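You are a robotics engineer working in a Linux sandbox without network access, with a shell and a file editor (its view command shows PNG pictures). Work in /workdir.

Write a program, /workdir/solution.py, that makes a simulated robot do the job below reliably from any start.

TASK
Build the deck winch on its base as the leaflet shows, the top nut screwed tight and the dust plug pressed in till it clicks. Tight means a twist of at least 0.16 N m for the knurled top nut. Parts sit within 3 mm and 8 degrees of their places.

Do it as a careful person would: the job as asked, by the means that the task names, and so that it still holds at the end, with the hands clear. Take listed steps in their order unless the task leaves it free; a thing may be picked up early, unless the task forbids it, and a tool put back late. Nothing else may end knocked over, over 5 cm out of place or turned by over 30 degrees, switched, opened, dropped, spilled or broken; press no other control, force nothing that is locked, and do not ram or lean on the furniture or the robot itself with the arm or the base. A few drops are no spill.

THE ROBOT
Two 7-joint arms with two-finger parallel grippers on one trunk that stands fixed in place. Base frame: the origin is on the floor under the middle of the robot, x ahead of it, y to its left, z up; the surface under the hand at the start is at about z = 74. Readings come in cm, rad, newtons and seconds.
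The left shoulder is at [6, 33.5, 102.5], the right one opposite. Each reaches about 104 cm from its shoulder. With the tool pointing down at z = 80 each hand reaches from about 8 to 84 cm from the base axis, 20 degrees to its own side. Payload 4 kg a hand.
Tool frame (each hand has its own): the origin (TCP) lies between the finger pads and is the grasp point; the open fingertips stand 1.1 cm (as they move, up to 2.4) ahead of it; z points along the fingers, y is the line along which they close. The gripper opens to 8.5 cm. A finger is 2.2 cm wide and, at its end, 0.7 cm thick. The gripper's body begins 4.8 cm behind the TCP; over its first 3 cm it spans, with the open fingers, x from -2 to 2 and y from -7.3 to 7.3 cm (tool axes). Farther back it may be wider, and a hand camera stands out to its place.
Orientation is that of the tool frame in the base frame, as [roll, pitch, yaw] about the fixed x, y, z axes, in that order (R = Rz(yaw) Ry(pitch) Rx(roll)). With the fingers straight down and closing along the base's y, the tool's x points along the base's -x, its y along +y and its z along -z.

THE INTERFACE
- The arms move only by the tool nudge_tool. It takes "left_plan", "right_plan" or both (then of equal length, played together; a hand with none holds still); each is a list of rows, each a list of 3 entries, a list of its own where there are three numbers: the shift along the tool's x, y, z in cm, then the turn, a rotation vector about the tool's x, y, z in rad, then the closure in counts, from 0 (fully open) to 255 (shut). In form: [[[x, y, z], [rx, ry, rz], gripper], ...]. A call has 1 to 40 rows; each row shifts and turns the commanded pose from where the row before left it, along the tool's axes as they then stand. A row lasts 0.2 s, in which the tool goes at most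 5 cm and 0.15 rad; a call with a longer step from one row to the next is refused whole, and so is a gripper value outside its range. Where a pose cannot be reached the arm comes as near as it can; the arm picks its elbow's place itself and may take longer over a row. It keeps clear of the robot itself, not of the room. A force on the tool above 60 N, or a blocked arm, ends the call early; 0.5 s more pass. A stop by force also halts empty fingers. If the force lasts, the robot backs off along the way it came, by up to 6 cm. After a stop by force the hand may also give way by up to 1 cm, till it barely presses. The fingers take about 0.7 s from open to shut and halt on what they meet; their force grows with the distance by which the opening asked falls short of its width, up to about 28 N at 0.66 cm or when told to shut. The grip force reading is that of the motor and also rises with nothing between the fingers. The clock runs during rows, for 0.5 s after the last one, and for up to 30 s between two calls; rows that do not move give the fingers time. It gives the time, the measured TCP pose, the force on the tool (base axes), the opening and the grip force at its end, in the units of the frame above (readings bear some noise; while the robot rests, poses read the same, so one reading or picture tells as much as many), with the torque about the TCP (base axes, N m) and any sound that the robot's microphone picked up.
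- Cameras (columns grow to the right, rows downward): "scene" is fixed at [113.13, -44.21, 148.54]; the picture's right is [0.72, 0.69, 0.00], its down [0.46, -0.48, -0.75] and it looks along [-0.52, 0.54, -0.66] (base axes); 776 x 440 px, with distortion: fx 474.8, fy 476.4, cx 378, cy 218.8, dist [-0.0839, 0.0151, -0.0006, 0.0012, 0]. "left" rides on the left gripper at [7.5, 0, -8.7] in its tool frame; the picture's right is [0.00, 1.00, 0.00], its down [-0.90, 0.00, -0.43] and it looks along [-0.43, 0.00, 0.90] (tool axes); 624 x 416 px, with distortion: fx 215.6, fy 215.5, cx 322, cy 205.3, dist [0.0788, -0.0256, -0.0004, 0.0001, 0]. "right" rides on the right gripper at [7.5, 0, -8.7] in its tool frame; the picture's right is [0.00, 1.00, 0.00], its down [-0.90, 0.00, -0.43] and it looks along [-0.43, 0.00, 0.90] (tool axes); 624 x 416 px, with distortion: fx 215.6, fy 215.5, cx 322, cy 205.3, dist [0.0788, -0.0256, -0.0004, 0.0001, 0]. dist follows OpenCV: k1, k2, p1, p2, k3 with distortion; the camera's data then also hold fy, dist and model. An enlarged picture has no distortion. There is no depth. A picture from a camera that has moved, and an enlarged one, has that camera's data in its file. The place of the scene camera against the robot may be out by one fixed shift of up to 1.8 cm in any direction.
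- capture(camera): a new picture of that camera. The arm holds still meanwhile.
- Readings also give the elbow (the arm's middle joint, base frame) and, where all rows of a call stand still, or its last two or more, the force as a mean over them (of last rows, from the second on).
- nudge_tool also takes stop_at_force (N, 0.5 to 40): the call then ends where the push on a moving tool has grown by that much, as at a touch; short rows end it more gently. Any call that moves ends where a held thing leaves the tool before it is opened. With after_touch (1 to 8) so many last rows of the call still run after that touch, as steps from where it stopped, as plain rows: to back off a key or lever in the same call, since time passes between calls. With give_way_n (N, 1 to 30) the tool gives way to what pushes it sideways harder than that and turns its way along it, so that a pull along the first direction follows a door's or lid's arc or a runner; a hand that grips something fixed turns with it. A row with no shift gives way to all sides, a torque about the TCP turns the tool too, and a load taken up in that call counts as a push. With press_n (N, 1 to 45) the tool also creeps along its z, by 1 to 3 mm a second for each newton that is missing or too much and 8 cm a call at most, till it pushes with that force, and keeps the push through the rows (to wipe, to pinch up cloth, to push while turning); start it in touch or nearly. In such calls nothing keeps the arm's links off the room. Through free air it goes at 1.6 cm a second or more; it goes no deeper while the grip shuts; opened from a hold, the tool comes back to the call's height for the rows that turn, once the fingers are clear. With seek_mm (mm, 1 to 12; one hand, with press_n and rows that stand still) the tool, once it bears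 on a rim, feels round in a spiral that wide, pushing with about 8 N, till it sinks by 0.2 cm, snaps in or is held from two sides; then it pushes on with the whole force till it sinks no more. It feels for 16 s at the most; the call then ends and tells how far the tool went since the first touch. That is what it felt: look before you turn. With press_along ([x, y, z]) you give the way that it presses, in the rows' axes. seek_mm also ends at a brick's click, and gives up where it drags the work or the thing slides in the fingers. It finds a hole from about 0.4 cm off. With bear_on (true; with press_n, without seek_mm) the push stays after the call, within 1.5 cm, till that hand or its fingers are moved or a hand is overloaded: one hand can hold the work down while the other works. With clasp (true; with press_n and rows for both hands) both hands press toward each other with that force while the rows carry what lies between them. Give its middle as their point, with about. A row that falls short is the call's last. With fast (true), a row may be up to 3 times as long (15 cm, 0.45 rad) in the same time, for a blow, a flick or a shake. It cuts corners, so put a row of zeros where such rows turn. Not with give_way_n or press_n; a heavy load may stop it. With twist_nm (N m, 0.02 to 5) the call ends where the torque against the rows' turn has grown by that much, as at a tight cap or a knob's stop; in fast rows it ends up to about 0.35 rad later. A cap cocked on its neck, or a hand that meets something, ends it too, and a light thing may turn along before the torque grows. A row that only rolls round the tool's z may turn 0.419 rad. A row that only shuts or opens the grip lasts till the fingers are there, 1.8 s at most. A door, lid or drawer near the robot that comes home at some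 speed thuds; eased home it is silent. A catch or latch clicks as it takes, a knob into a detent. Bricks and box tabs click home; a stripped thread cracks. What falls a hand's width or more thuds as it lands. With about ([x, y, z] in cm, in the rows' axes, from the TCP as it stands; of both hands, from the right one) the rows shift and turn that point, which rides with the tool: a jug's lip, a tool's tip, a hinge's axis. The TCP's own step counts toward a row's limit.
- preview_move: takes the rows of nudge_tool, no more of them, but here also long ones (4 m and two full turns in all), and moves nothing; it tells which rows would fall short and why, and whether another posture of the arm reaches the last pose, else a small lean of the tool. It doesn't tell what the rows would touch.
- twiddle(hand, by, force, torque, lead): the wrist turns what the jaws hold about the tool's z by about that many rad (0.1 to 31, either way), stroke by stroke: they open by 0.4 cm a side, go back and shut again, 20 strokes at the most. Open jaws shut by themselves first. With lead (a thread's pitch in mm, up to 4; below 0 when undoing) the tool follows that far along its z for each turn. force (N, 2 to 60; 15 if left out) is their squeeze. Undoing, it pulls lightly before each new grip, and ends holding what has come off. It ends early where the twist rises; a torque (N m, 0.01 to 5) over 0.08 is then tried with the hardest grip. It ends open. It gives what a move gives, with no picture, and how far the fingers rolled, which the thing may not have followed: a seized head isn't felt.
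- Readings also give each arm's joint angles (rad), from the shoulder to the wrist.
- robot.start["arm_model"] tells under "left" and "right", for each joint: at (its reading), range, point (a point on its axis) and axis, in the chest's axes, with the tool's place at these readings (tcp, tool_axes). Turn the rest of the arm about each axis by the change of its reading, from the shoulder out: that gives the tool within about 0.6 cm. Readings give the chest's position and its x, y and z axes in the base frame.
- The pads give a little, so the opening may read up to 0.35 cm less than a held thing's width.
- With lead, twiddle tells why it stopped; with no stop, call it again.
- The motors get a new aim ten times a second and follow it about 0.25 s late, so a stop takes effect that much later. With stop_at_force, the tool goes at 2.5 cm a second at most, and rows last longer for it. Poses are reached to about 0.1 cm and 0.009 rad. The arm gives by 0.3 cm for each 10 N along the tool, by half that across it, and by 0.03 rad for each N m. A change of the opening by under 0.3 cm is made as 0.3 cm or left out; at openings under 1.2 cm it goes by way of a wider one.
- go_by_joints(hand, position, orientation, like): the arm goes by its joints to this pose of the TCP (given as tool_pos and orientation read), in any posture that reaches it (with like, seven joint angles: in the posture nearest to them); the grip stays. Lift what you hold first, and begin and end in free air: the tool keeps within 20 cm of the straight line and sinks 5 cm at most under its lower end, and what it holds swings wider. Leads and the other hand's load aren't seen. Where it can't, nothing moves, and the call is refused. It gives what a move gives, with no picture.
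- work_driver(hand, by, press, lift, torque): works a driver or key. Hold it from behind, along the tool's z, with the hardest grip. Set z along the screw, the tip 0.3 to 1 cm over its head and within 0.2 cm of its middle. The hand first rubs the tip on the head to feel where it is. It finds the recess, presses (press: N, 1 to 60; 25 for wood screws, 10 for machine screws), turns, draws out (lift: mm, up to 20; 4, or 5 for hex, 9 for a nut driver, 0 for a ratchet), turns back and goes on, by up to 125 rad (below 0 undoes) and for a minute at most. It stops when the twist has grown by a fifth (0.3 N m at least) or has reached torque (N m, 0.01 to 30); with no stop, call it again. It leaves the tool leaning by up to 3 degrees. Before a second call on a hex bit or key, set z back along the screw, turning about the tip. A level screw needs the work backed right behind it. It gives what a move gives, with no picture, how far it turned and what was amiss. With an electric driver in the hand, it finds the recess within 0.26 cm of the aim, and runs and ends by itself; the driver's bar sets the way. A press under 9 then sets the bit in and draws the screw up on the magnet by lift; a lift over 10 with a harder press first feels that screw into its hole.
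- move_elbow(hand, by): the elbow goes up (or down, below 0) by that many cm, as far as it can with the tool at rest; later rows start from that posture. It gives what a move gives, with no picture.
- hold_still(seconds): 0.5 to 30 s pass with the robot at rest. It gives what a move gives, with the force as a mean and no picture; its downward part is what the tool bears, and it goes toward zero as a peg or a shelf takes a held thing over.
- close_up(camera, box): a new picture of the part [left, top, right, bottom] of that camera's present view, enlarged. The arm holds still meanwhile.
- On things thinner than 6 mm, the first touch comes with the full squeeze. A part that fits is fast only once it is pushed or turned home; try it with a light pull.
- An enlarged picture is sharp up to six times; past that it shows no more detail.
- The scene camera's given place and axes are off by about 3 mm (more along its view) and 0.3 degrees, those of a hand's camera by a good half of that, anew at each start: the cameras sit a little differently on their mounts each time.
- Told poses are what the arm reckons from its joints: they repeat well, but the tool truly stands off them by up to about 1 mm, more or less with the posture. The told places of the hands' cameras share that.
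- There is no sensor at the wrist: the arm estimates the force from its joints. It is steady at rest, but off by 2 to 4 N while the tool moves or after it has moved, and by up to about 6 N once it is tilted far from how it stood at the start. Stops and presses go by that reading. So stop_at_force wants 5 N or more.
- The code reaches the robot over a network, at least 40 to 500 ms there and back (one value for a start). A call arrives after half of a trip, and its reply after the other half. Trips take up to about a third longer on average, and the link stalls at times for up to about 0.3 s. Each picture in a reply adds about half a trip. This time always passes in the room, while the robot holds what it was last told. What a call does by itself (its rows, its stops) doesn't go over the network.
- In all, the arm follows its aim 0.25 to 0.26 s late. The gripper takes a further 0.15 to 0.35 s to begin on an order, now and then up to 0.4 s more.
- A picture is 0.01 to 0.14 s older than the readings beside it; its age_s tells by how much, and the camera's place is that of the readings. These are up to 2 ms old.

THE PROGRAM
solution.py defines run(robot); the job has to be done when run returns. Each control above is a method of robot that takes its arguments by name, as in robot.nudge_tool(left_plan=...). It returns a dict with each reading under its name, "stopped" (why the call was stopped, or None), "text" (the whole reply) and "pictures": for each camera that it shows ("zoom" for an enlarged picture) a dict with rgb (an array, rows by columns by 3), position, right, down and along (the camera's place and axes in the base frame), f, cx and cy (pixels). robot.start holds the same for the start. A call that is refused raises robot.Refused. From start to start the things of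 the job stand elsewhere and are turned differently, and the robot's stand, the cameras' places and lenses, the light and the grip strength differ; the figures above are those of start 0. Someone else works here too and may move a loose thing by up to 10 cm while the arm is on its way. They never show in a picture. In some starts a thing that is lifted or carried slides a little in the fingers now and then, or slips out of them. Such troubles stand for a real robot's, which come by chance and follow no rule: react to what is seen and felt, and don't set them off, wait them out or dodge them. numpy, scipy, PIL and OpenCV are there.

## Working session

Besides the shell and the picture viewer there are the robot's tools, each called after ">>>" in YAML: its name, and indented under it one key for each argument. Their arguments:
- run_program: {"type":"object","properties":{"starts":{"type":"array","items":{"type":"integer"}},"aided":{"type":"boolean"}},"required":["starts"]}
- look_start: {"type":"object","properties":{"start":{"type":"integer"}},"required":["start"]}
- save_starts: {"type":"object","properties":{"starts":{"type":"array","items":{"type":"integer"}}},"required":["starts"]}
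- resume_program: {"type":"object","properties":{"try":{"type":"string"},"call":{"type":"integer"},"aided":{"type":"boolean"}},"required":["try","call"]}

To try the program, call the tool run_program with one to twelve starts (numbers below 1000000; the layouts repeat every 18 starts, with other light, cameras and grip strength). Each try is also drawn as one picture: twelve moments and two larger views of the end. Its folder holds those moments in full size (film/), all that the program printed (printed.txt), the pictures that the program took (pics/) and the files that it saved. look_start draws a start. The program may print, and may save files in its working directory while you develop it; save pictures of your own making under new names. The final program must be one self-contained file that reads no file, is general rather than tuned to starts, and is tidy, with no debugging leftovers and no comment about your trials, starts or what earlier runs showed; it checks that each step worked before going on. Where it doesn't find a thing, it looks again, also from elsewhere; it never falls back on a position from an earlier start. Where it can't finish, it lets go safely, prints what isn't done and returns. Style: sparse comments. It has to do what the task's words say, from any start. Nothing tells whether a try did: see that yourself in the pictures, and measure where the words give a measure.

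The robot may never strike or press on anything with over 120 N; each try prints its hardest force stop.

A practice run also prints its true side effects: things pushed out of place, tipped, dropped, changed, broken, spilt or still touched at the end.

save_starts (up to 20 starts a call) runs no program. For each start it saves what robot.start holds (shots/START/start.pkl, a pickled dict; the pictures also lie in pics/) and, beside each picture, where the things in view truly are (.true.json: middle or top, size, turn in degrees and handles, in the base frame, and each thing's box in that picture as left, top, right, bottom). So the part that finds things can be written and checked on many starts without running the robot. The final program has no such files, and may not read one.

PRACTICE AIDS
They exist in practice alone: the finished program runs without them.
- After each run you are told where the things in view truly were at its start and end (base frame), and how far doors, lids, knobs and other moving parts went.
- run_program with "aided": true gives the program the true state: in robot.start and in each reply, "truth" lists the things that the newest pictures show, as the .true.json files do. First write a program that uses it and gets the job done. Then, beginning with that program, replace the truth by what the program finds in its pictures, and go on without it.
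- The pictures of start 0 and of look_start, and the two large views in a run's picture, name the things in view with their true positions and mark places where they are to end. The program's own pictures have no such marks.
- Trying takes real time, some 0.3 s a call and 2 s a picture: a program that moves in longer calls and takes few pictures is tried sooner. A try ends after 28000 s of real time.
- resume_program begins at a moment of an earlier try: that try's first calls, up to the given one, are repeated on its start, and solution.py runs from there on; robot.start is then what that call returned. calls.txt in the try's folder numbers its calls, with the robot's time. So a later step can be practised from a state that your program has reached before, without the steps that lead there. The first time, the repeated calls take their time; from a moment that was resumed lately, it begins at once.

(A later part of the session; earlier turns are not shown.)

```bash
cd /workdir; cat dev/p5_arm.py
```

```text
# ---------------------------------------------------------------- the arms

ALOFT, PARK = 106.0, (42, 47, 60, 0)


class Link:
    """The robot, with its latest readings."""

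    def __init__(self, robot):
        self.robot, self.readings, self.clicked = robot, robot.start, False

    def call(self, control, **arguments):
        try:
            reply = getattr(self.robot, control)(**arguments)
        except self.robot.Refused as refusal:
            raise Trouble(f"{control} was refused: {refusal}") from refusal
        if "left_tool_pos" in reply:
            self.readings = reply
        self.clicked |= any(word in str(reply.get("heard")) for word in ("snap", "click"))
        return reply


class Arm:
    def __init__(self, link, name):
        self.link, self.name, self.side = link, name, SIDE[name]
        self.chain, self.lens = Chain(link.readings, name), link.readings["pictures"][name]
        self.mount, self.calibration = self.told_mount(self.lens), 0.0
        self.closure, self.parked, self.grip = 0, False, None
        self.turned = 0.0, self.joints()[6]
        self.mid_yaw = self.pose()[3] - self.chain.spin * self.joints()[6]

    def reading(self, key):
        return self.link.readings[f"{self.name}_{key}"]

    def joints(self):
        return np.array(self.reading("joint angles"), float)

    def frame(self):
        roll, pitch, yaw = self.reading("orientation")
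        return Frame(self.reading("tool_pos"), rot(EZ * yaw) @ rot(EY * pitch) @ rot(EX * roll))

    def pose(self):
        """The yaw counts whole turns, which the last joint tells."""
        frame, joint = self.frame(), self.joints()[6]
        guess = self.turned[0] + self.chain.spin * (joint - self.turned[1])
        self.turned = guess + wrap(math.atan2(-frame.R[0, 1], frame.R[1, 1]) - guess), joint
        return np.r_[frame.o, self.turned[0], math.atan2(frame.R[2, 0], -frame.R[2, 2])]

    def judge(self, poses, lift):
        """Poses with their yaws in this arm's range, and how awkward each is for it."""
        poses = poses.copy()
        off = wrap(poses[:, 3] - self.mid_yaw)
        poses[:, 3] = self.mid_yaw + off
        span = np.maximum(self.chain.span(poses), self.chain.span(raised(poses, lift)))
        across = -self.side * poses[:, 1]
        cost = (np.maximum(span - 66, 0) ** 2 / 20 + 3 * np.maximum(abs(off) - 2.3, 0) + np.maximum(across, 0) / 15
                + np.maximum(42 - span, 0) / 4)
        return poses, cost + 1000 * ((span > STRETCH - 0.2) | (across > 28))

    def width(self):
        return float(self.reading("grip_width"))

    def foot(self):
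        """Where the foot of the held part is."""
        pose = self.pose()
        return pose[:3] - leaning(pose[3], pose[4] - self.grip.tilt) @ self.grip.offset

    def call(self, control, **arguments):
        reply = self.link.call(control, **arguments)
        self.pose()
        if self.grip and ("left the tool" in (reply["stopped"] or "") or self.width() < self.grip.width - 0.6):
            raise Trouble(f"the {self.release().name} left the fingers", where=self.pose()[:3])
        return reply

    def move(self, poses, step=4.0, settle=False, touch=None):
        """Follows poses. With `touch` it ends at a push of so many newtons, and tells whether it did."""
        self.parked = False
        poses = np.r_[[self.pose()], np.reshape(poses, (-1, 5))]
        turn = 0.1 if self.grip else 0.135
        path = resample(poses, step, turn, touch is None)
        if len(path) > 37:
            halves = np.array_split(resample(poses, step, turn, False), 2)
            return self.move(halves[0], step, False, touch) or self.move(halves[1], step, settle, touch)
        rows, frame = [], self.frame()
        for goal in map(tool_frame, path):
            change, frame = frame.inverse() @ goal, goal
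            rows.append([change.o.tolist(), rotvec(change.R).tolist(), self.closure])
        rows += [[[0, 0, 0], [0, 0, 0], self.closure]] * (3 * settle)
        reply = self.call("nudge_tool", **{f"{self.name}_plan": rows}, **({"stop_at_force": touch} if touch else {}))
        if reply["stopped"] and not touch:
            raise Trouble(f"the {self.name} arm was stopped: {reply['stopped']}")
        if not reply["stopped"] and not touch and norm(self.pose()[:3] - path[-1, :3]) > 1.0:
            raise Trouble(f"the {self.name} arm fell short")
        return bool(reply["stopped"])

    def open_to(self, width):
        self.closure = int(np.clip(round((OPEN - width) / 0.0336), 0, 255))

    def jaws(self, width):
        self.open_to(width)
        self.call("nudge_tool", **{f"{self.name}_plan": [[[0, 0, 0], [0, 0, 0], self.closure]]})

    def release(self):
        grip, self.grip = self.grip, None
        self.jaws(grip.opening)
        return grip.part

    def lift(self, by, step=1.0, **how):
        return self.move(raised(self.pose(), by), step, **how)

    def raise_elbow(self):
        if self.chain.swivel(self.joints()) > 20 * DEG:
            self.call("move_elbow", hand=self.name, by=30)
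            note("elbow", self.name, self.chain.swivel(self.joints()) / DEG, self.joints())

    def back_off(self, room, points):
        """A short step to where the arm has more play: up, with the wrist drawn in."""
        pose = self.pose()
        inward = (self.chain.shoulder - pose[:3]) / norm(self.chain.shoulder - pose[:3])
        steps = pose + [np.r_[a * inward + b * EZ, 0, c] for a, b, c in itertools.product((0, 1.5), (2, 0), (0, -0.1, 0.1))]
        clear = room.clearance(np.stack([tool_frame(step)(points) for step in steps]))[1]
        self.move(steps[np.argmax(np.minimum(clear, 20) - np.maximum(self.chain.span(steps) - 69, 0))], 1.0, touch=12)
        self.raise_elbow()

    def way(self, room, points, goal, low=False):
        return route(self.chain, self.joints(), room, points, self.pose(), goal, low)

    def travel(self, room, *goals, opening=None):
        """Goes up and across till the hand is over the first goal within reach; empty jaws open on the way."""
        points = bulk(self.width(), self.grip) if opening is None else np.r_[bulk(self.width()), bulk(opening)]
        for _ in range(4):
            way = next(filter(None, (self.way(room, points, goal, bool(self.grip)) for goal in goals)), None)
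            if way:
                break
            note("BACK OFF", self.name, self.pose(), goals)
            self.back_off(room, points)
        else:
            raise Trouble(f"the {self.name} arm has no free way")
        step = 2.5 if self.grip else 4.0
        if way[0][0, 2] > self.pose()[2] + 0.2:
            self.move(way[0][0], step)
        if opening is not None:
            self.open_to(opening)
        self.move(way[0], step, settle=True)

    def told_mount(self, picture):
        axes = np.stack([picture[key] for key in ("right", "down", "along")], 1)
        mount = self.frame().inverse() @ Frame(picture["position"], axes)
        return Frame(mount.o, rot(rotvec(mount.R)))

    def picture(self, point=None, half=None):
        """The whole view, or the part of it that reaches `half` above and below a point in the tool's frame."""
        if point is None:
            return self.link.call("capture", camera=self.name)["pictures"][self.name]
        lens, (x, y, z) = self.lens, self.mount.inverse()(point)
        rows, columns = lens["rgb"].shape[:2]
        bulge = lens["f"] / z * (1 + lens["dist"][0] * (x * x + y * y) / z ** 2)
        size = np.clip(half * lens["f"] / z, rows / 12, rows / 2) * np.array([columns / rows, 1])
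        middle = np.clip([lens["cx"] + bulge * x, lens["cy"] + bulge * y], size, [columns, rows] - size)
        box = [int(round(v)) for v in np.r_[middle - size, middle + size]]
        return self.link.call("close_up", camera=self.name, box=box)["pictures"]["zoom"]

    def look(self, point, half):
        tool = self.frame()
        return View(self.picture(tool.inverse()(point), half), tool @ self.mount, tool, self.width())

    def calibrate(self):
        """Finds where the camera truly sits, from the open pads in its picture."""
        picture = self.picture([0, 0, 0], 4.5)
        mount = self.told_mount(picture)
        view, pads = View(picture, mount), pad_edges(OPEN)
        frame, support = best_of(fit([view], pads, Frame(mount.R[:, 2] * depth), shifts(*mount.R.T), 0.5)
                                 for depth in (-0.6, -0.3, 0, 0.3, 0.6))
        note("calibrate", self.name, frame.o, support)
        if support > self.calibration:
            self.mount, self.calibration = mount.moved(-frame.o), support

    def aloft(self, x, y, yaw, tilt):
        """A pose above all that is on the bench, given for the left arm and mirrored for the right."""
        return np.array([x, y * self.side, ALOFT, yaw * DEG * self.side, tilt * DEG])

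    def park(self, room=None):
        if not self.parked:
            if room is not None:
                self.travel(room, self.aloft(*PARK))
            self.move(self.aloft(*PARK))
            self.raise_elbow()
            self.parked = True
```

```bash
cd /workdir; cat dev/p6_job.py
```

```text
# ---------------------------------------------------------------- the job

Step = collections.namedtuple("Step", "part y home entry")
# Heights of each part's foot over the bench: when it rests in its place, and as it begins to enter.
STEPS = [Step(PIN, PIN_CIRCLE, 1.8, DISC), Step(PIN, -PIN_CIRCLE, 1.8, DISC),
         Step(GEAR, PIN_CIRCLE, DISC, 4.3), Step(GEAR, -PIN_CIRCLE, DISC, 4.3),
         Step(WASHER, 0, COLLAR, POST), Step(BEARING, 0, 4.7, POST), Step(SPACER, 0, 6.5, POST),
         Step(BEARING, 0, 7.7, POST), Step(SHAFT, 0, 5.8, POST), Step(DRUM, 0, 2.8, 12.2),
         Step(NUT, 0, 10.5, 12.2), Step(PLUG, 0, 11.45, 12.2)]
NUT_TRAVEL, NUT_PITCH, NUT_TORQUE = 0.6, 2, 0.3
TOUCH = 8
PATIENCE = 14
CLEAR, FAINT = 0.18, 0.09
HUNT = [ZERO, ZERO] + [rot(EZ * angle * DEG) @ EX * 0.17 for angle in (0, 180, 120, 300, 240, 60)]
OVERVIEWS = np.array([(45.5, 37, 25, 0), (45.5, 12, 0, 0), (63, 12, 180, 25), (63, 37, 180, 25)])
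ELSEWHERE = np.array([(0, 0, 0, 0), (2, -4, 0, 0), (-2, 4, 0, 0)])


class Job:
    def __init__(self, robot):
        self.link, self.bench = Link(robot), Bench()
        self.arms = [Arm(self.link, name) for name in SIDE]
        self.mishap = None
        self.surveys, self.screwed, self.done = 0, 0.0, 0

    def use(self, arm):
        for other in self.arms:
            if other is not arm:
                other.park(self.bench.room())

    def clear_hands(self):
        for arm in self.arms:
            if arm.grip:
                self.put_aside(arm)
        for arm in self.arms:
            arm.park(None if self.bench.others is None else self.bench.room())

    # -- looking

    def survey(self):
        self.clear_hands()
        views, places = [], OVERVIEWS + ELSEWHERE[self.surveys % len(ELSEWHERE)]
        self.surveys += 1
        for arm in self.arms:
            shots = []
            arm.open_to(OPEN)
            for place in places:
                arm.move(arm.aloft(*place), settle=True)
                if arm.calibration < 0.58:
                    arm.calibrate()
                shots += [(picture, arm.frame()) for picture in (arm.picture(), arm.picture([0, 0, 40], 20))]
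            arm.park()
            views += [View(picture, tool @ arm.mount, tool) for picture, tool in shots]
        self.bench.read(views)
        note("survey", [(t.part.name, t.frame.o.round(1).tolist()) for t in self.bench.loose])

    def inspect(self, point, half, seen=()):
        """A close picture of a point, from above or from another side than those seen; None if out of reach."""
        room, found = self.bench.room(), []
        for arm, yaw, tilt in itertools.product(self.arms, YAWS[::2], np.array([-5, 12, 25, 45]) * DEG):
            pose = np.r_[point - attitude(yaw, tilt) @ arm.mount([0, 0, 20]), yaw, tilt]
            rise = max(safe_heights(room, bulk(OPEN), pose[None])[0] - pose[2], 0)
            (pose,), (cost,) = arm.judge(raised(pose, rise)[None], 0)
            sameness = sum(max(1 - norm(tool_frame(pose)(arm.mount.o) - view.camera.o) / 18, 0) for view in seen)
            found.append((cost + 0.3 * rise + 3 * abs(tilt - 25 * DEG) * (not seen) + 8 * sameness + arm.parked
                          + 0.2 * abs(pose[3] - arm.pose()[3]), arm, pose))
        for cost, arm, pose in sorted(found, key=lambda option: option[0])[:12]:
            if cost < 100 and arm.way(room, bulk(OPEN), pose):
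                self.use(arm)
                arm.travel(room, pose, opening=OPEN)
                view = arm.look(point, half)
                arm.raise_elbow()
                return view
        return None

    def gauge_base(self):
        """The base, seen from near by, gives the bench's height."""
        bench = self.bench
        view = self.inspect(bench.base(EZ * DISC), 7.5)
        frame, support = best_of(fit([view] if view else [], BASE, bench.base.moved(EZ * z), FLAT + SPIN + shifts(EZ), 0.5)
                                 for z in (-0.3, 0, 0.3))
        note("gauge", frame.o, rotvec(frame.R), support)
        if support < 0.3:
            self.clear_hands()
            self.bench = Bench()
            raise Trouble("the base is not where it seemed to be")
        for thing in bench.loose:
            thing.frame = thing.frame.moved(EZ * (frame.o[2] - bench.level))
        bench.base, bench.level = frame, frame.o[2]

    def seek(self, seat, places):
        """Looks at places, each from three sides, till it has made out the part that belongs on a seat."""
        best, done = (0.0, None), []
        for point in places:
            if best[0] < CLEAR and all(norm(point - other) > 5 for other in done):
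                done.append(point)
                views = []
                for _ in range(3):
                    views += filter(None, [self.inspect(point, 8, views)])
                if len(views) > 1:
                    best = max(best, self.bench.identify(views, seat, point), key=lambda pair: pair[0])
        if best[0] < FAINT:
            raise Trouble(f"the {seat.part.name} is not to be seen", weight=1 + len(done) // 3, where=places[0])
        return best[1]

    def look_again(self, thing, seat):
        self.bench.loose.remove(thing)
        self.bench.adopt(self.seek(seat, [thing.middle()]))

    def approach(self, carry):
        """Brings the hand over a thing and looks; gives the pose to take it in, or None if it looks otherwise."""
        arm, thing, part = carry.arm, carry.thing, carry.thing.part
        self.use(arm)
        arm.travel(self.bench.room(), carry.pick, opening=carry.grip.opening)
        view, shape = arm.look(thing.middle(), part.size + 2.5), Group(thing.frame, [thing], self.bench.built())
        frame, support = fit([view], shape, thing.frame, FLAT, 0.7)
        tipped = fit([view], shape, frame, FLAT + turns(frame, frame(EZ * part.height), EX, EY), 0.1, 20.0, rough=0.05)[0]
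        note(" look", frame.o - thing.frame.o, norm(rotvec(tipped.R @ frame.R.T)) / DEG, support)
        if support < 0.2 or not thing.sure and (support < 0.33 or norm(rotvec(tipped.R @ frame.R.T)) > PLUMB):
            return None
        pose, thing.frame = carry.pick + np.r_[frame.o - thing.frame.o, 0, 0], frame
        return pose

    def regauge(self, arm):
        """Looks at the held part and measures how it sits in the fingers; gives the picture."""
        part, tool = arm.grip.part, arm.frame()
        frame = tool @ arm.grip.held()
        view = arm.look(frame(EZ * part.height / 3), max(3.4, part.radius + 1.2, part.height / 1.5))
        pinch, (x, y, z) = frame(EZ * np.mean(part.band)), frame.R.T
        moves, stiffness, tries = shifts(x, 0.15 * y, z) + turns(frame, pinch, y), np.array([0, 0, 1500, 1500.0]), []
        leans = np.arange(-0.36, 0.37, 0.06 if part.size > 2 else 0.12)
        for slide, lean, reach in [(0, 0, 0.35), *itertools.product((0, -0.8, -0.4, 0.4), leans, [0.8])]:
            start = frame.moved(z * slide + np.cross(y * lean, frame.o - pinch), y * lean)
            found, support = fit([view], part, start, moves, reach, stiffness, margin=-0.02)
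            tries.append((found, support - 0.13 * (reach - 0.35) - 0.1 * abs(slide) - 0.2 * abs(lean)))
        found, support = best_of(tries)
        lean = rotvec(frame.R.T @ found.R)[1]
        note(" hold", frame.inverse()(found.o), lean / DEG, support, tries[0][1])
        if support > 0.2:
            if abs(lean) < 2.5 * DEG:
                start = Frame(found(EZ * np.mean(part.band)) - z * np.mean(part.band), frame.R)
                found, lean = fit([view], part, start, moves[:3], 0.2, stiffness[:3], margin=-0.02)[0], 0
            tilt = arm.grip.tilt - lean
            arm.grip = arm.grip.amended(tilt, -attitude(0, tilt) @ tool.inverse()(found.o))
        return view

    def sight(self, arm, view, seat):
        """Where the seat is, as this picture shows the base and what is on it."""
        base, held = self.bench.base, Thing(arm.grip.part, arm.frame() @ arm.grip.held())
        frame, support = fit([view], Group(base, self.bench.built(), [held]), base, FLAT + shifts(EZ), 0.3,
                             np.array([0, 0, 1500.0]))
        note(" base", frame.o - base.o, support)
        return seat.frame.o + (frame.o - base.o) * (support > 0.25)

    def shows(self, arm, thing):
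        """Whether the hand's camera shows a thing in its place."""
        view = arm.look(thing.middle(), max(3.4, thing.part.radius + 1.2))
        others = [other for other in self.bench.built() if other is not thing]
        frame, support = fit([view], Group(thing.frame, [thing], others), thing.frame, FLAT + shifts(EZ), 0.3)
        note(" check", frame.o - thing.frame.o, support, contrast([view], thing, others))
        return support > 0.2 and norm(frame.o - thing.frame.o) < 0.27

    # -- handling

    def take(self, carry, pose):
        arm, thing, part, grip = carry.arm, carry.thing, carry.thing.part, carry.grip
        if norm((pose - arm.pose())[:2]) > 0.3:
            arm.move(np.r_[pose[:2], arm.pose()[2], pose[3:]], 1.0)
        tips = pose[2] + underside(grip.width, grip.opening, round(pose[4], 2))[:, 2].min()
        heights = thing.points()[:, 2]
        arm.move(raised(pose, max(heights.max() - tips, 0) + 0.8), 2.5)
        # The pads' edges are rounded, so a thin thing is taken as deep as the ground lets them go.
        deeper = np.clip(tips - thing.middle()[2] + 0.5, 0, 0.6) if part is WASHER or np.ptp(heights) < 1 else 0
        touched = arm.move(raised(pose, -deeper), 0.5, settle=True, touch=TOUCH)
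        note(" down", arm.pose() - pose, touched, arm.reading("contact_force"), "deeper", deeper)
        self.bench.misses.append((thing, pose))
        if touched and arm.pose()[2] > pose[2] + 0.3:
            raise Trouble(f"the fingers met something above the {part.name}")
        for _ in range(3):
            arm.jaws(SHUT)
            note(" shut", arm.width(), arm.pose() - pose, arm.reading("contact_force"))
            shut, lean = arm.pose(), pose[4] - grip.tilt
            arm.grip = grip.amended(shut[4] - lean, grip.offset + (shut - pose)[:3] @ leaning(pose[3], lean) * [1, 0, 1])
            if not -0.45 < arm.width() - grip.width < 0.25:
                break
            if not arm.lift(1.5, 0.5, touch=18):
                self.bench.misses.pop()
                return self.bench.loose.remove(thing)
            # The pads have caught the part's stand as well.
            arm.release()
            arm.move(raised(shut, 0.2), 0.5, settle=True)
        if arm.grip:
            arm.release()
        raise Trouble(f"the jaws did not get the {part.name}")

    def aim(self, arm, foot, yaw):
        """Brings the held part's foot to a point."""
        for _ in range(3):
            arm.move(arm.grip.pose(foot, yaw), 1.0, settle=True)
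            if norm((arm.foot() - foot)[:2]) < 0.05:
                break

    def insert(self, carry):
        arm, seat, part, yaw = carry.arm, carry.seat, carry.thing.part, carry.put[3]
        hover, self.link.clicked = seat.frame.o + EZ * (seat.entry + 0.9), False
        # A seat beside the post is best approached from outside.
        outward = (hover - self.bench.base.o) * [1, 1, 0]
        arm.travel(self.bench.room(), arm.grip.pose(hover + outward, yaw), arm.grip.pose(hover, yaw), carry.put)
        if norm((arm.foot() - hover)[:2]) > 1:
            arm.move(arm.grip.pose(np.r_[hover[:2], arm.foot()[2]], yaw), 1.0)
        for attempt, aside in enumerate(HUNT):
            arm.move(arm.grip.pose(hover, yaw), 2.0, settle=True)
            foot = self.sight(arm, self.regauge(arm), seat)
            self.aim(arm, foot + aside + EZ * (seat.entry + 0.6), yaw)
            touched = arm.lift(foot[2] - arm.foot()[2] - 0.3, 0.4, settle=True, touch=TOUCH + 3 * bool(attempt))
            above = arm.foot()[2] - foot[2]
            note(" sink", arm.foot() - foot, touched, arm.reading("contact_force"), arm.width())
            if above < min(seat.entry - 0.3, 1.0):
                return
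            if 0.35 < abs(above - seat.entry) < 1.0:
                # It stands on the rim, which tells how low it hangs in the fingers.
                arm.grip = arm.grip.amended(arm.grip.tilt, arm.grip.offset + EZ * (above - seat.entry))
            arm.lift(hover[2] - arm.foot()[2])
        raise Trouble(f"the {part.name} does not go in")

    def set_down(self, arm, grip, pose):
        """Puts the held part where a grip would hold it in a pose."""
        place, lean = tool_frame(pose) @ grip.held(), pose[4] - grip.tilt
        arm.travel(self.bench.room(), pose)
        arm.move(arm.grip.pose(place.o + EZ * 1.8, pose[3], lean), 2.0, settle=True)
        self.regauge(arm)
        arm.move(arm.grip.pose(place.o + EZ * 1.8, pose[3], lean), 1.0)
        arm.lift(-2.05, 0.3, settle=True, touch=TOUCH - 2)
        note(" set down", arm.foot() - place.o, arm.reading("contact_force"))
        thing = Thing(grip.part, Frame(np.r_[arm.foot()[:2], place.o[2]], place.R))
        self.let_go(arm)
        self.bench.loose.append(thing)

    def put_aside(self, arm):
        """Puts what the hand holds on a bare place, or at the last on what is under it."""
        room, grip = self.bench.room(), arm.grip
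        thing, points = Thing(grip.part, Frame(arm.foot())), bulk(arm.width(), grip)
        for seat in itertools.chain(*(free_seats([arm], self.bench, thing, lying) for lying in (False, True))):
            poses, costs = free_poses(room, grip, stances(Thing(grip.part, seat.frame.moved(EZ * 1.2))))
            poses, awkward = arm.judge(raised(poses, -1.2), TRAVEL)
            for pose in poses[np.argsort(costs + awkward + 0.3 * abs(poses[:, 3] - arm.pose()[3]))[:3]]:
                if arm.way(room, points, pose):
                    return self.set_down(arm, grip, pose)
        arm.lift(self.bench.level - arm.foot()[2], 0.4, touch=TOUCH)
        self.bench.loose.append(Thing(grip.part, Frame(arm.foot())))
        self.let_go(arm)

    def let_go(self, arm):
        arm.release()
        arm.lift(2.0, 0.7, settle=True)

    def fit_part(self, step):
        bench, part = self.bench, step.part
        seat = Seat(part, Frame(bench.base([0, step.y, step.home])), step.entry - step.home)
        while sum(thing.part is part for thing in bench.loose + bench.fitted) < COUNTS[part]:
            thing = self.seek(seat, bench.hiding_places(seat, bench.base.o if self.mishap is None else self.mishap))
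            if seat.holds(thing):
                return bench.fitted.append(seat)
            bench.adopt(thing)
        carry = self.pick_for(seat)
        self.insert(carry)
        if part is PLUG:
            self.press(carry.arm)
        self.let_go(carry.arm)
        if not self.shows(carry.arm, seat) and not seat.holds(self.seek(seat, [seat.middle()])):
            raise Trouble(f"the {part.name} is not in its place")
        bench.fitted.append(seat)

    def pick_for(self, seat):
        """Takes a part in a grip that suits its seat, by way of other places where it has to."""
        bench, part = self.bench, seat.part
        for _ in range(8):
            things = [thing for thing in bench.loose if thing.part is part]
            on_base = [thing for thing in things if abs(bench.base.inverse()(thing.middle())[:2]).max() < 7]
            things = on_base or things
            carry = first_carry(self.arms, bench, things, seat) or any_pinch(self.arms, bench, things[0])
            if carry is None and things[0].sure:
                raise Trouble(f"the {part.name} cannot be taken", weight=3)
            if carry is None:
                self.look_again(things[0], seat)
                continue
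            note("take", part.name, carry.arm.name, carry.thing.middle(), "cost", carry.cost, "grip", carry.grip.offset, carry.grip.tilt / DEG, "pick", carry.pick[3:] / DEG, "put", *(["PINCH", carry.grip.width] if carry.seat is None else [carry.put[:3], carry.put[3:] / DEG]), "direct" * (carry.seat is seat))
            pose = self.approach(carry)
            if pose is None:
                bench.misses.append((carry.thing, carry.pick))
                self.look_again(carry.thing, seat)
                continue
            self.take(carry, pose)
            if carry.seat is seat:
                return carry
            if carry.seat:
                self.set_down(carry.arm, carry.grip, carry.put)
            else:
                self.put_aside(carry.arm)
                self.look_again(bench.loose[-1], seat)
        raise Trouble(f"the {part.name} does not come to hand")

    def reach_over(self, thing, height, opening):
        """Brings a hand upright over a fitted thing, the fingertips a little above a height on it."""
        room, grip, found = self.bench.room(), Grip(thing.part, 0.0, EZ * (height + tip_ahead(opening))), []
        for arm in self.arms:
            poses, costs = arm.judge(np.array([grip.pose(thing.frame.o, yaw) for yaw in YAWS]), 2.0)
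            costs += 0.5 * abs(poses[:, 3] - arm.mid_yaw) + 0.3 * abs(poses[:, 3] - arm.pose()[3]) + arm.parked
            found += [(cost, arm, pose) for cost, pose in zip(costs, poses)]
        for _, arm, pose in sorted(found, key=lambda option: option[0])[:20]:
            if arm.way(room, bulk(opening), pose):
                self.use(arm)
                arm.travel(room, pose, opening=opening)
                arm.move(raised(pose, 1.5), 1.0, settle=True)
                return arm, pose
        raise Trouble(f"the {thing.part.name} is out of reach")

    def tighten(self, nut):
        arm, pose = self.reach_over(nut, 0.45 - min(self.screwed, NUT_TRAVEL), NUT.width + SLACK)
        arm.move(pose, 0.5, settle=True, touch=TOUCH)
        for _ in range(5):
            reply = arm.call("twiddle", hand=arm.name, by=12.0, force=25, torque=NUT_TORQUE, lead=NUT_PITCH)
            self.screwed += reply["fingers rolled"] / (2 * math.pi) * NUT_PITCH / 10
            tight = "torque asked" in (reply["stopped"] or "")
            note(" twiddle", self.screwed, reply["stopped"], arm.pose(), reply.get("heard"))
            if tight:
                break
        arm.open_to(arm.width())
        arm.lift(2.0, 0.7, settle=True)
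        down = Thing(NUT, nut.frame.moved(-EZ * NUT_TRAVEL))
        if not tight or not (self.shows(arm, down) or self.screwed > 0.8 * NUT_TRAVEL):
            raise Trouble("the top nut is not down tight", weight=3)
        nut.frame = down.frame

    def press(self, arm):
        for force in (16, 24, 32):
            if not self.link.clicked:
                arm.lift(-3.0, 0.2, settle=True, touch=force)
                note(" press", arm.pose(), arm.reading("contact_force"), self.link.readings.get("heard"))

    def push_home(self, plug):
        """Presses with the shut fingertips on a plug that has not clicked yet."""
        arm, _ = self.reach_over(plug, PLUG.height, 0.0)
        self.press(arm)
        arm.lift(2.0, 0.7, settle=True)
        if not self.link.clicked:
            raise Trouble("the dust plug did not click", weight=5)

    # -- the whole

    def persist(self, action, *arguments):
        """Does something; after each trouble it clears the hands, surveys the bench anew and tries again."""
        patience = PATIENCE
        while patience > 0:
            try:
                if patience < PATIENCE or not self.surveys:
                    self.survey()
                return action(*arguments)
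            except Trouble as trouble:
                note("TROUBLE", trouble, trouble.where)
                print(f"Trouble: {trouble}.")
                patience -= trouble.weight
                if trouble.where is not None:
                    self.mishap = trouble.where
        raise GiveUp

    def build(self):
        self.persist(self.gauge_base)
        for step in STEPS:
            self.persist(self.fit_part, step)
            if step.part is NUT:
                self.persist(self.tighten, self.bench.fitted[-1])
            if step.part is PLUG and not self.link.clicked:
                self.persist(self.push_home, self.bench.fitted[-1])
            self.done += 1

    def withdraw(self):
        for _ in range(4):
            try:
                return self.clear_hands()
            except Trouble as trouble:
                print(f"Trouble: {trouble}.")


def run(robot):
    job = Job(robot)
    try:
        job.build()
        print("The winch is built.")
    except GiveUp:
        print(f"Gave up. Not done: {', '.join(step.part.name for step in STEPS[job.done:])}.")
    finally:
        job.withdraw()
```

```bash
cd /workdir; cat dev/p1_shapes.py
```

```text
"""Builds the deck winch as its leaflet shows. Lengths in cm, angles in rad."""
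import collections
import functools
import itertools
import math

import cv2
import numpy as np

EX, EY, EZ = np.eye(3)
ZERO = np.zeros(3)
DOWN = np.diag([-1.0, 1.0, -1.0])
DEG = math.pi / 180
SIDE = {"left": 1, "right": -1}


class Trouble(Exception):
    """Something went wrong that another attempt may mend; the weight is what it takes of the patience."""

    def __init__(self, what, weight=1, where=None):
        super().__init__(what)
        self.weight, self.where = weight, where


class GiveUp(Exception):
    """The job cannot be finished."""


def norm(v):
    return float(np.linalg.norm(v))


def rot(vector):
    return cv2.Rodrigues(np.asarray(vector, float))[0]


def rotvec(R):
    v = np.array([R[2, 1] - R[1, 2], R[0, 2] - R[2, 0], R[1, 0] - R[0, 1]]) / 2
    return v * math.atan2(norm(v), (np.trace(R) - 1) / 2) / max(norm(v), 1e-12)


def attitude(yaw, tilt):
    """Tool axes with the jaws' line level; a positive tilt lifts the camera's side."""
    return rot(EZ * yaw) @ DOWN @ rot(EY * tilt)


def leaning(heading, lean):
    return rot(EZ * heading) @ rot(EY * lean)


def wrap(angle):
    return (angle + math.pi) % (2 * math.pi) - math.pi


class Frame:
    def __init__(self, o, R=np.eye(3)):
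        self.o, self.R = np.array(o, float), R

    def __call__(self, points):
        return np.asarray(points, float) @ self.R.T + self.o

    def __matmul__(self, other):
        return Frame(self(other.o), self.R @ other.R)

    def inverse(self):
        return Frame(-self.R.T @ self.o, self.R.T)

    def moved(self, shift, turn=ZERO):
        return Frame(self.o + shift, rot(turn) @ self.R)


def tool_frame(pose):
    """A pose is (x, y, z, yaw, tilt)."""
    return Frame(pose[:3], attitude(*pose[3:]))


def circle(x, y, z, r, gap=0.09):
    """Points on a level circle, and the tangents there."""
    a = np.linspace(0, 2 * math.pi, int(np.clip(2 * math.pi * r / gap, 24, 120)), endpoint=False)
    return (np.c_[x + r * np.cos(a), y + r * np.sin(a), z + 0 * a], np.c_[-np.sin(a), np.cos(a), 0 * a])


def line(a, b, n):
    a, b = np.array(a, float), np.array(b, float)
    return a + np.linspace(0.06, 0.94, n)[:, None] * (b - a), np.tile((b - a) / norm(b - a), (n, 1))


def joined(edges):
    return np.concatenate([e[0] for e in edges]), np.concatenate([e[1] for e in edges])


class Turned:
    """A turned shape: its outline as (radius, height) and the rims that show as edges."""
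    RES = 0.02

    def __init__(self, outline, rims, extra=()):
        self.outline = np.array(outline, float)
        self.radius, self.height = self.outline.max(0)
        self.rims = joined([circle(0, 0, z, r) for r, z in rims] + list(extra))
        body = np.zeros((int(self.height / self.RES) + 8, int(self.radius / self.RES) + 8), np.uint8)
        both = np.where(self.outline[:, :1] == 0, self.outline - [1, 0], self.outline)
        cv2.fillPoly(body, [np.round(both / self.RES + [0, 3]).astype(np.int32)], 1)
        self.body = cv2.erode(body, np.ones((5, 5), np.uint8))
        skin = [np.linspace(a, b, int(norm(b - a) / 0.15) + 2) for a, b in zip(self.outline, np.roll(self.outline, 1, 0))]
        self.cloud = np.concatenate([circle(0, 0, z, r, 0.15)[0] for r, z in np.concatenate(skin)])

    def hides(self, points, eye):
        rays, size = eye - points, math.hypot(2 * self.radius, self.height)
        rays /= np.linalg.norm(rays, axis=1, keepdims=True)
        nearest = np.maximum(((EZ * self.height / 2 - points) * rays).sum(1) - size / 2, 0)
        steps = nearest[:, None] + np.linspace(0.25, 1, 60) ** 3 * size
        q = points[:, None] + rays[:, None] * steps[..., None]
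        i = np.clip(q[..., 2] / self.RES + 3.5, 0, self.body.shape[0] - 1).astype(int)
        j = np.minimum(np.hypot(q[..., 0], q[..., 1]) / self.RES + 0.5, self.body.shape[1] - 1).astype(int)
        return self.body[i, j].any(1)

    def edges(self, eye):
        edges, far = [self.rims], math.hypot(eye[0], eye[1])
        for (r, z0), (r1, z1) in zip(self.outline, self.outline[1:]):
            if r == r1 and z1 - z0 > 0.6 and 0 < r < far:
                for s in (-1, 1):
                    a = math.atan2(eye[1], eye[0]) + s * math.acos(r / far)
                    x, y = r * math.cos(a), r * math.sin(a)
                    edges.append(line((x, y, z0), (x, y, z1), int(min(z1 - z0, 3) * 7 * far / norm(eye)) + 2))
        points, tangents = joined(edges)
        seen = ~self.hides(points, eye)
        return points[seen], tangents[seen]


class Wires:
    def __init__(self, edges):
        self.all = joined(edges)

    def edges(self, eye):
        return self.all


class Group:
    """Things as one shape in a frame; those in `hiding` only hide the others."""

    def __init__(self, frame, shown, hiding=()):
        self.shown, self.hiding = ([(t.part, frame.inverse() @ t.frame) for t in some] for some in (shown, hiding))

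    def edges(self, eye):
        edges = []
        for shape, frame in self.shown:
            points, tangents = shape.edges(frame.inverse()(eye))
            points, tangents = frame(points), tangents @ frame.R.T
            for other, place in self.shown + self.hiding:
                if place is not frame:
                    seen = ~other.hides(place.inverse()(points), place.inverse()(eye))
                    points, tangents = points[seen], tangents[seen]
            edges.append((points, tangents))
        return joined(edges)


class Part(Turned):
    """spot: height, inner and outer radius of a face in the part's colour.

    grip: the width there, the lowest and highest height of that band, and how low the pads had best reach.
    """

    def __init__(self, name, outline, rims, colour, spot, grip, two_way=False, lying=90):
        super().__init__(outline, rims or [corner for corner in outline if corner[0]])
        self.name, self.colour, self.spot, self.two_way = name, colour, spot, two_way
        self.width, *self.band, self.pad_end = grip
        if self.width / 2 > self.radius:
            self.radius = self.width / 2
            self.cloud = np.concatenate([self.cloud] + [circle(0, 0, z, self.radius)[0] for z in self.band])
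        self.lying, self.size = lying * DEG, max(self.radius, self.height / 2)


def ring(bore, radius, height, bevel):
    half = [(bore, bevel), (bore + bevel, 0), (radius - bevel, 0), (radius, bevel)]
    return half + [(r, height - z) for r, z in half[::-1]]


PIN = Part("gear pin", [(0, 0), (0.3, 0), (0.4, 0.1), (0.4, 2.4), (0.3, 2.5), (0, 2.5)],
           None, "bare", (2.5, 0, 0.33), (0.8, 1.2, 2.4, 1.2), True)
GEAR = Part("gear", [(0.43, 0), (1.16, 0), (1.16, 1.2), (0.43, 1.2)],
            [(0.43, 1.2), (0.43, 1.2), (1.16, 1.2), (1.4, 1.2), (0.43, 0)],
            "brass", (1.2, 0.5, 1.2), (2.8, 0.25, 1.2, 0.25), True)
WASHER = Part("thrust washer", ring(1.25, 2.2, 0.4, 0.08), None,
              "red", (0.4, 1.3, 2.15), (4.4, 0.04, 0.36, -0.33), True)
BEARING = Part("roller bearing", ring(1.25, 1.8, 1.8, 0.12), None,
               "black", (1.8, 1.3, 1.75), (3.6, 0.35, 1.7, 0.35), True)
SPACER = Part("bearing spacer", ring(1.25, 1.75, 1.2, 0.08), None,
              "white", (1.2, 1.3, 1.7), (3.5, 0.25, 1.15, 0.25), True)
SHAFT = Part("drive shaft", [(0, 0), (0.7, 0), (0.7, 5.0), (1.1, 5.0), (1.1, 6.4), (0.6, 6.4), (0.6, 5.4), (0, 5.4)],
             [(0.64, 0), (0.7, 0.06), (1.1, 5.0), (1.1, 6.34), (1.04, 6.4), (0.6, 6.4)],
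             "bare", (6.4, 0.65, 1.05), (2.2, 5.2, 6.35, 5.2), lying=85.4)
DRUM = Part("drum", [(4.8, 0), (5.3, 0), (5.3, 1.5), (5.0, 2.1), (2.5, 3.5), (2.5, 5.1), (2.9, 5.6), (2.9, 6.87),
                     (2.82, 6.95), (1.87, 6.95), (1.87, 2), (4.8, 1.5)],
            [(1.87, 6.95), (2.82, 6.95), (2.9, 6.87), (5.0, 2.1)], "bare", (2.1, 3.4, 4.8), (5.8, 5.6, 6.85, 4.5))
NUT = Part("top nut", [(1.225, 0), (2.0, 0), (2.2, 0.2), (2.2, 1.2), (2.0, 1.4), (1.225, 1.4)],
           None, "brass", (1.4, 1.3, 2.0), (4.5, 0.25, 1.2, 0.25), True)
PLUG = Part("dust plug", [(0, 0), (0.55, 0), (0.55, 1.0), (1.25, 1.0), (1.25, 1.68), (1.13, 1.8), (0, 1.8)],
            [(1.25, 1.0), (1.25, 1.68), (1.13, 1.8), (0.55, 0)], "black", (1.8, 0, 1.2), (2.5, 1.0, 1.7, 0.7))
COUNTS = {DRUM: 1, NUT: 1, WASHER: 1, BEARING: 2, SPACER: 1, GEAR: 2, PLUG: 1, SHAFT: 1, PIN: 2}

STAND, PLATE, DISC, COLLAR, POST, PIN_CIRCLE = 0.8, 1.5, 2.7, 4.3, 10.8, 3.1
SIGNS = list(itertools.product((-1, 1), repeat=2))
BASE = Turned(
    [(0, 0), (5.5, 0), (5.5, DISC - 0.2), (5.3, DISC), (1.6, DISC), (1.6, COLLAR), (1.2, COLLAR), (1.2, POST - 0.12),
     (1.08, POST), (0, POST)], [(5.3, DISC), (1.08, POST), (0.82, POST)],
    [circle(x * a, y * b, z + 0.03, r) for x, y in SIGNS for a, b, z in ((3.6, 2.6, DISC), (5.8, 5.8, PLATE))
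     for r in (0.175, 0.38)] + [circle(0, y * PIN_CIRCLE, DISC, 0.43, 0.05) for y in (-1, 1)])

# The leaflet's frame lies mid-way along its foot, with x pointing to the reader.
SHEET_HALF, SHEET_RUN, SHEET_TOP, SHEET_DEPTH = 21.0, 13.6, 26.5, 19.3
SHEET = Wires([line((0, -SHEET_HALF, 0.1), (0, SHEET_HALF, 0.1), 60),
               line((-SHEET_RUN, -SHEET_HALF, SHEET_TOP), (-SHEET_RUN, SHEET_HALF, SHEET_TOP), 20)]
              + [line((0, y, 0.1), (-SHEET_RUN, y, SHEET_TOP), 40) for y in (-SHEET_HALF, SHEET_HALF)])
SHEET_BULK = np.array([(x + (-SHEET_RUN - x) * k, y, (SHEET_TOP + 1) * k) for x in (0.7, -SHEET_DEPTH - 1)
                       for k in np.linspace(0, 1, 12) for y in np.linspace(-SHEET_HALF - 1, SHEET_HALF + 1, 18)])

OPEN, SHUT = 8.53, -0.1


def tip_ahead(width):
    """How far the fingertips stand ahead of the TCP at an opening."""
    return math.sqrt(5.75 ** 2 - (3.7 - (OPEN - width) / 2) ** 2) - 3.3


def bite(x, depth):
    """How far, up to half a cm, a point behind the fingertips lies inside the pads' faces; their corners are round."""
    return 0.5 - np.hypot(np.maximum(abs(x) - 0.6, 0), np.maximum(0.5 - depth, 0))


def hand_boxes(width):
    """The hand as (low, high) corners in the tool frame; the pads come first."""
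    h, t = width / 2, tip_ahead(width)
    finger = [(1.1, h, h + 0.7, t - 3.75, t), (0.85, h + 0.7, h + 1.4, t - 3.75, t - 0.7),
              (1.4, h + 0.1, h + 2.0, t - 5.2, t - 3.6), (1.4, h + 1.4, h + 3.2, t - 10, t - 4.1)]
    for k in (0.2, 0.5, 0.8):
        y, z = (h + 0.75) * (1 - k) + 1.32 * k, (t - 4.44) * (1 - k) - 7.75 * k
        finger.append((1.95, y - 0.75, y + 0.9, z - 0.9, z + 0.9))
    boxes = [((-x, min(s * y0, s * y1), z0), (x, max(s * y0, s * y1), z1))
             for x, y0, y1, z0, z1 in finger for s in (-1, 1)]
    boxes += [((-2, -4.4, -9), (2, 4.4, -6.1)), ((-3.2, -2, -9), (3.2, 2, -6.9)), ((-3.8, -4.3, -22), (3.8, 4.3, -8.6)),
              ((-5.3, -1.6, -12.3), (-2.9, 1.6, -8.4)), ((3, -4.6, -16), (7.7, 4.6, -13.3)),
              ((3, -1.3, -12.5), (9.8, 1.3, -8.2))]
    return np.array(boxes, float)


def pad_edges(width):
    h, t, edges = width / 2, tip_ahead(width), []
    for s in (-1, 1):
        edges += [line((-1.1, s * h, t - 0.7), (-1.1, s * h, t - 3.7), 25),
                  line((-0.55, s * h, t), (0.55, s * h, t), 12),
                  line((0.97, s * (h + 0.1), t - 0.14), (0.97, s * (h + 0.6), t - 0.14), 25),
                  line((1.1, s * (h + 0.7), t - 0.5), (1.1, s * (h + 0.7), t - 3.7), 20),
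                  line((1.1, s * (h + 0.2), t - 3.75), (1.1, s * (h + 0.7), t - 3.75), 15)]
    return Wires(edges)
```

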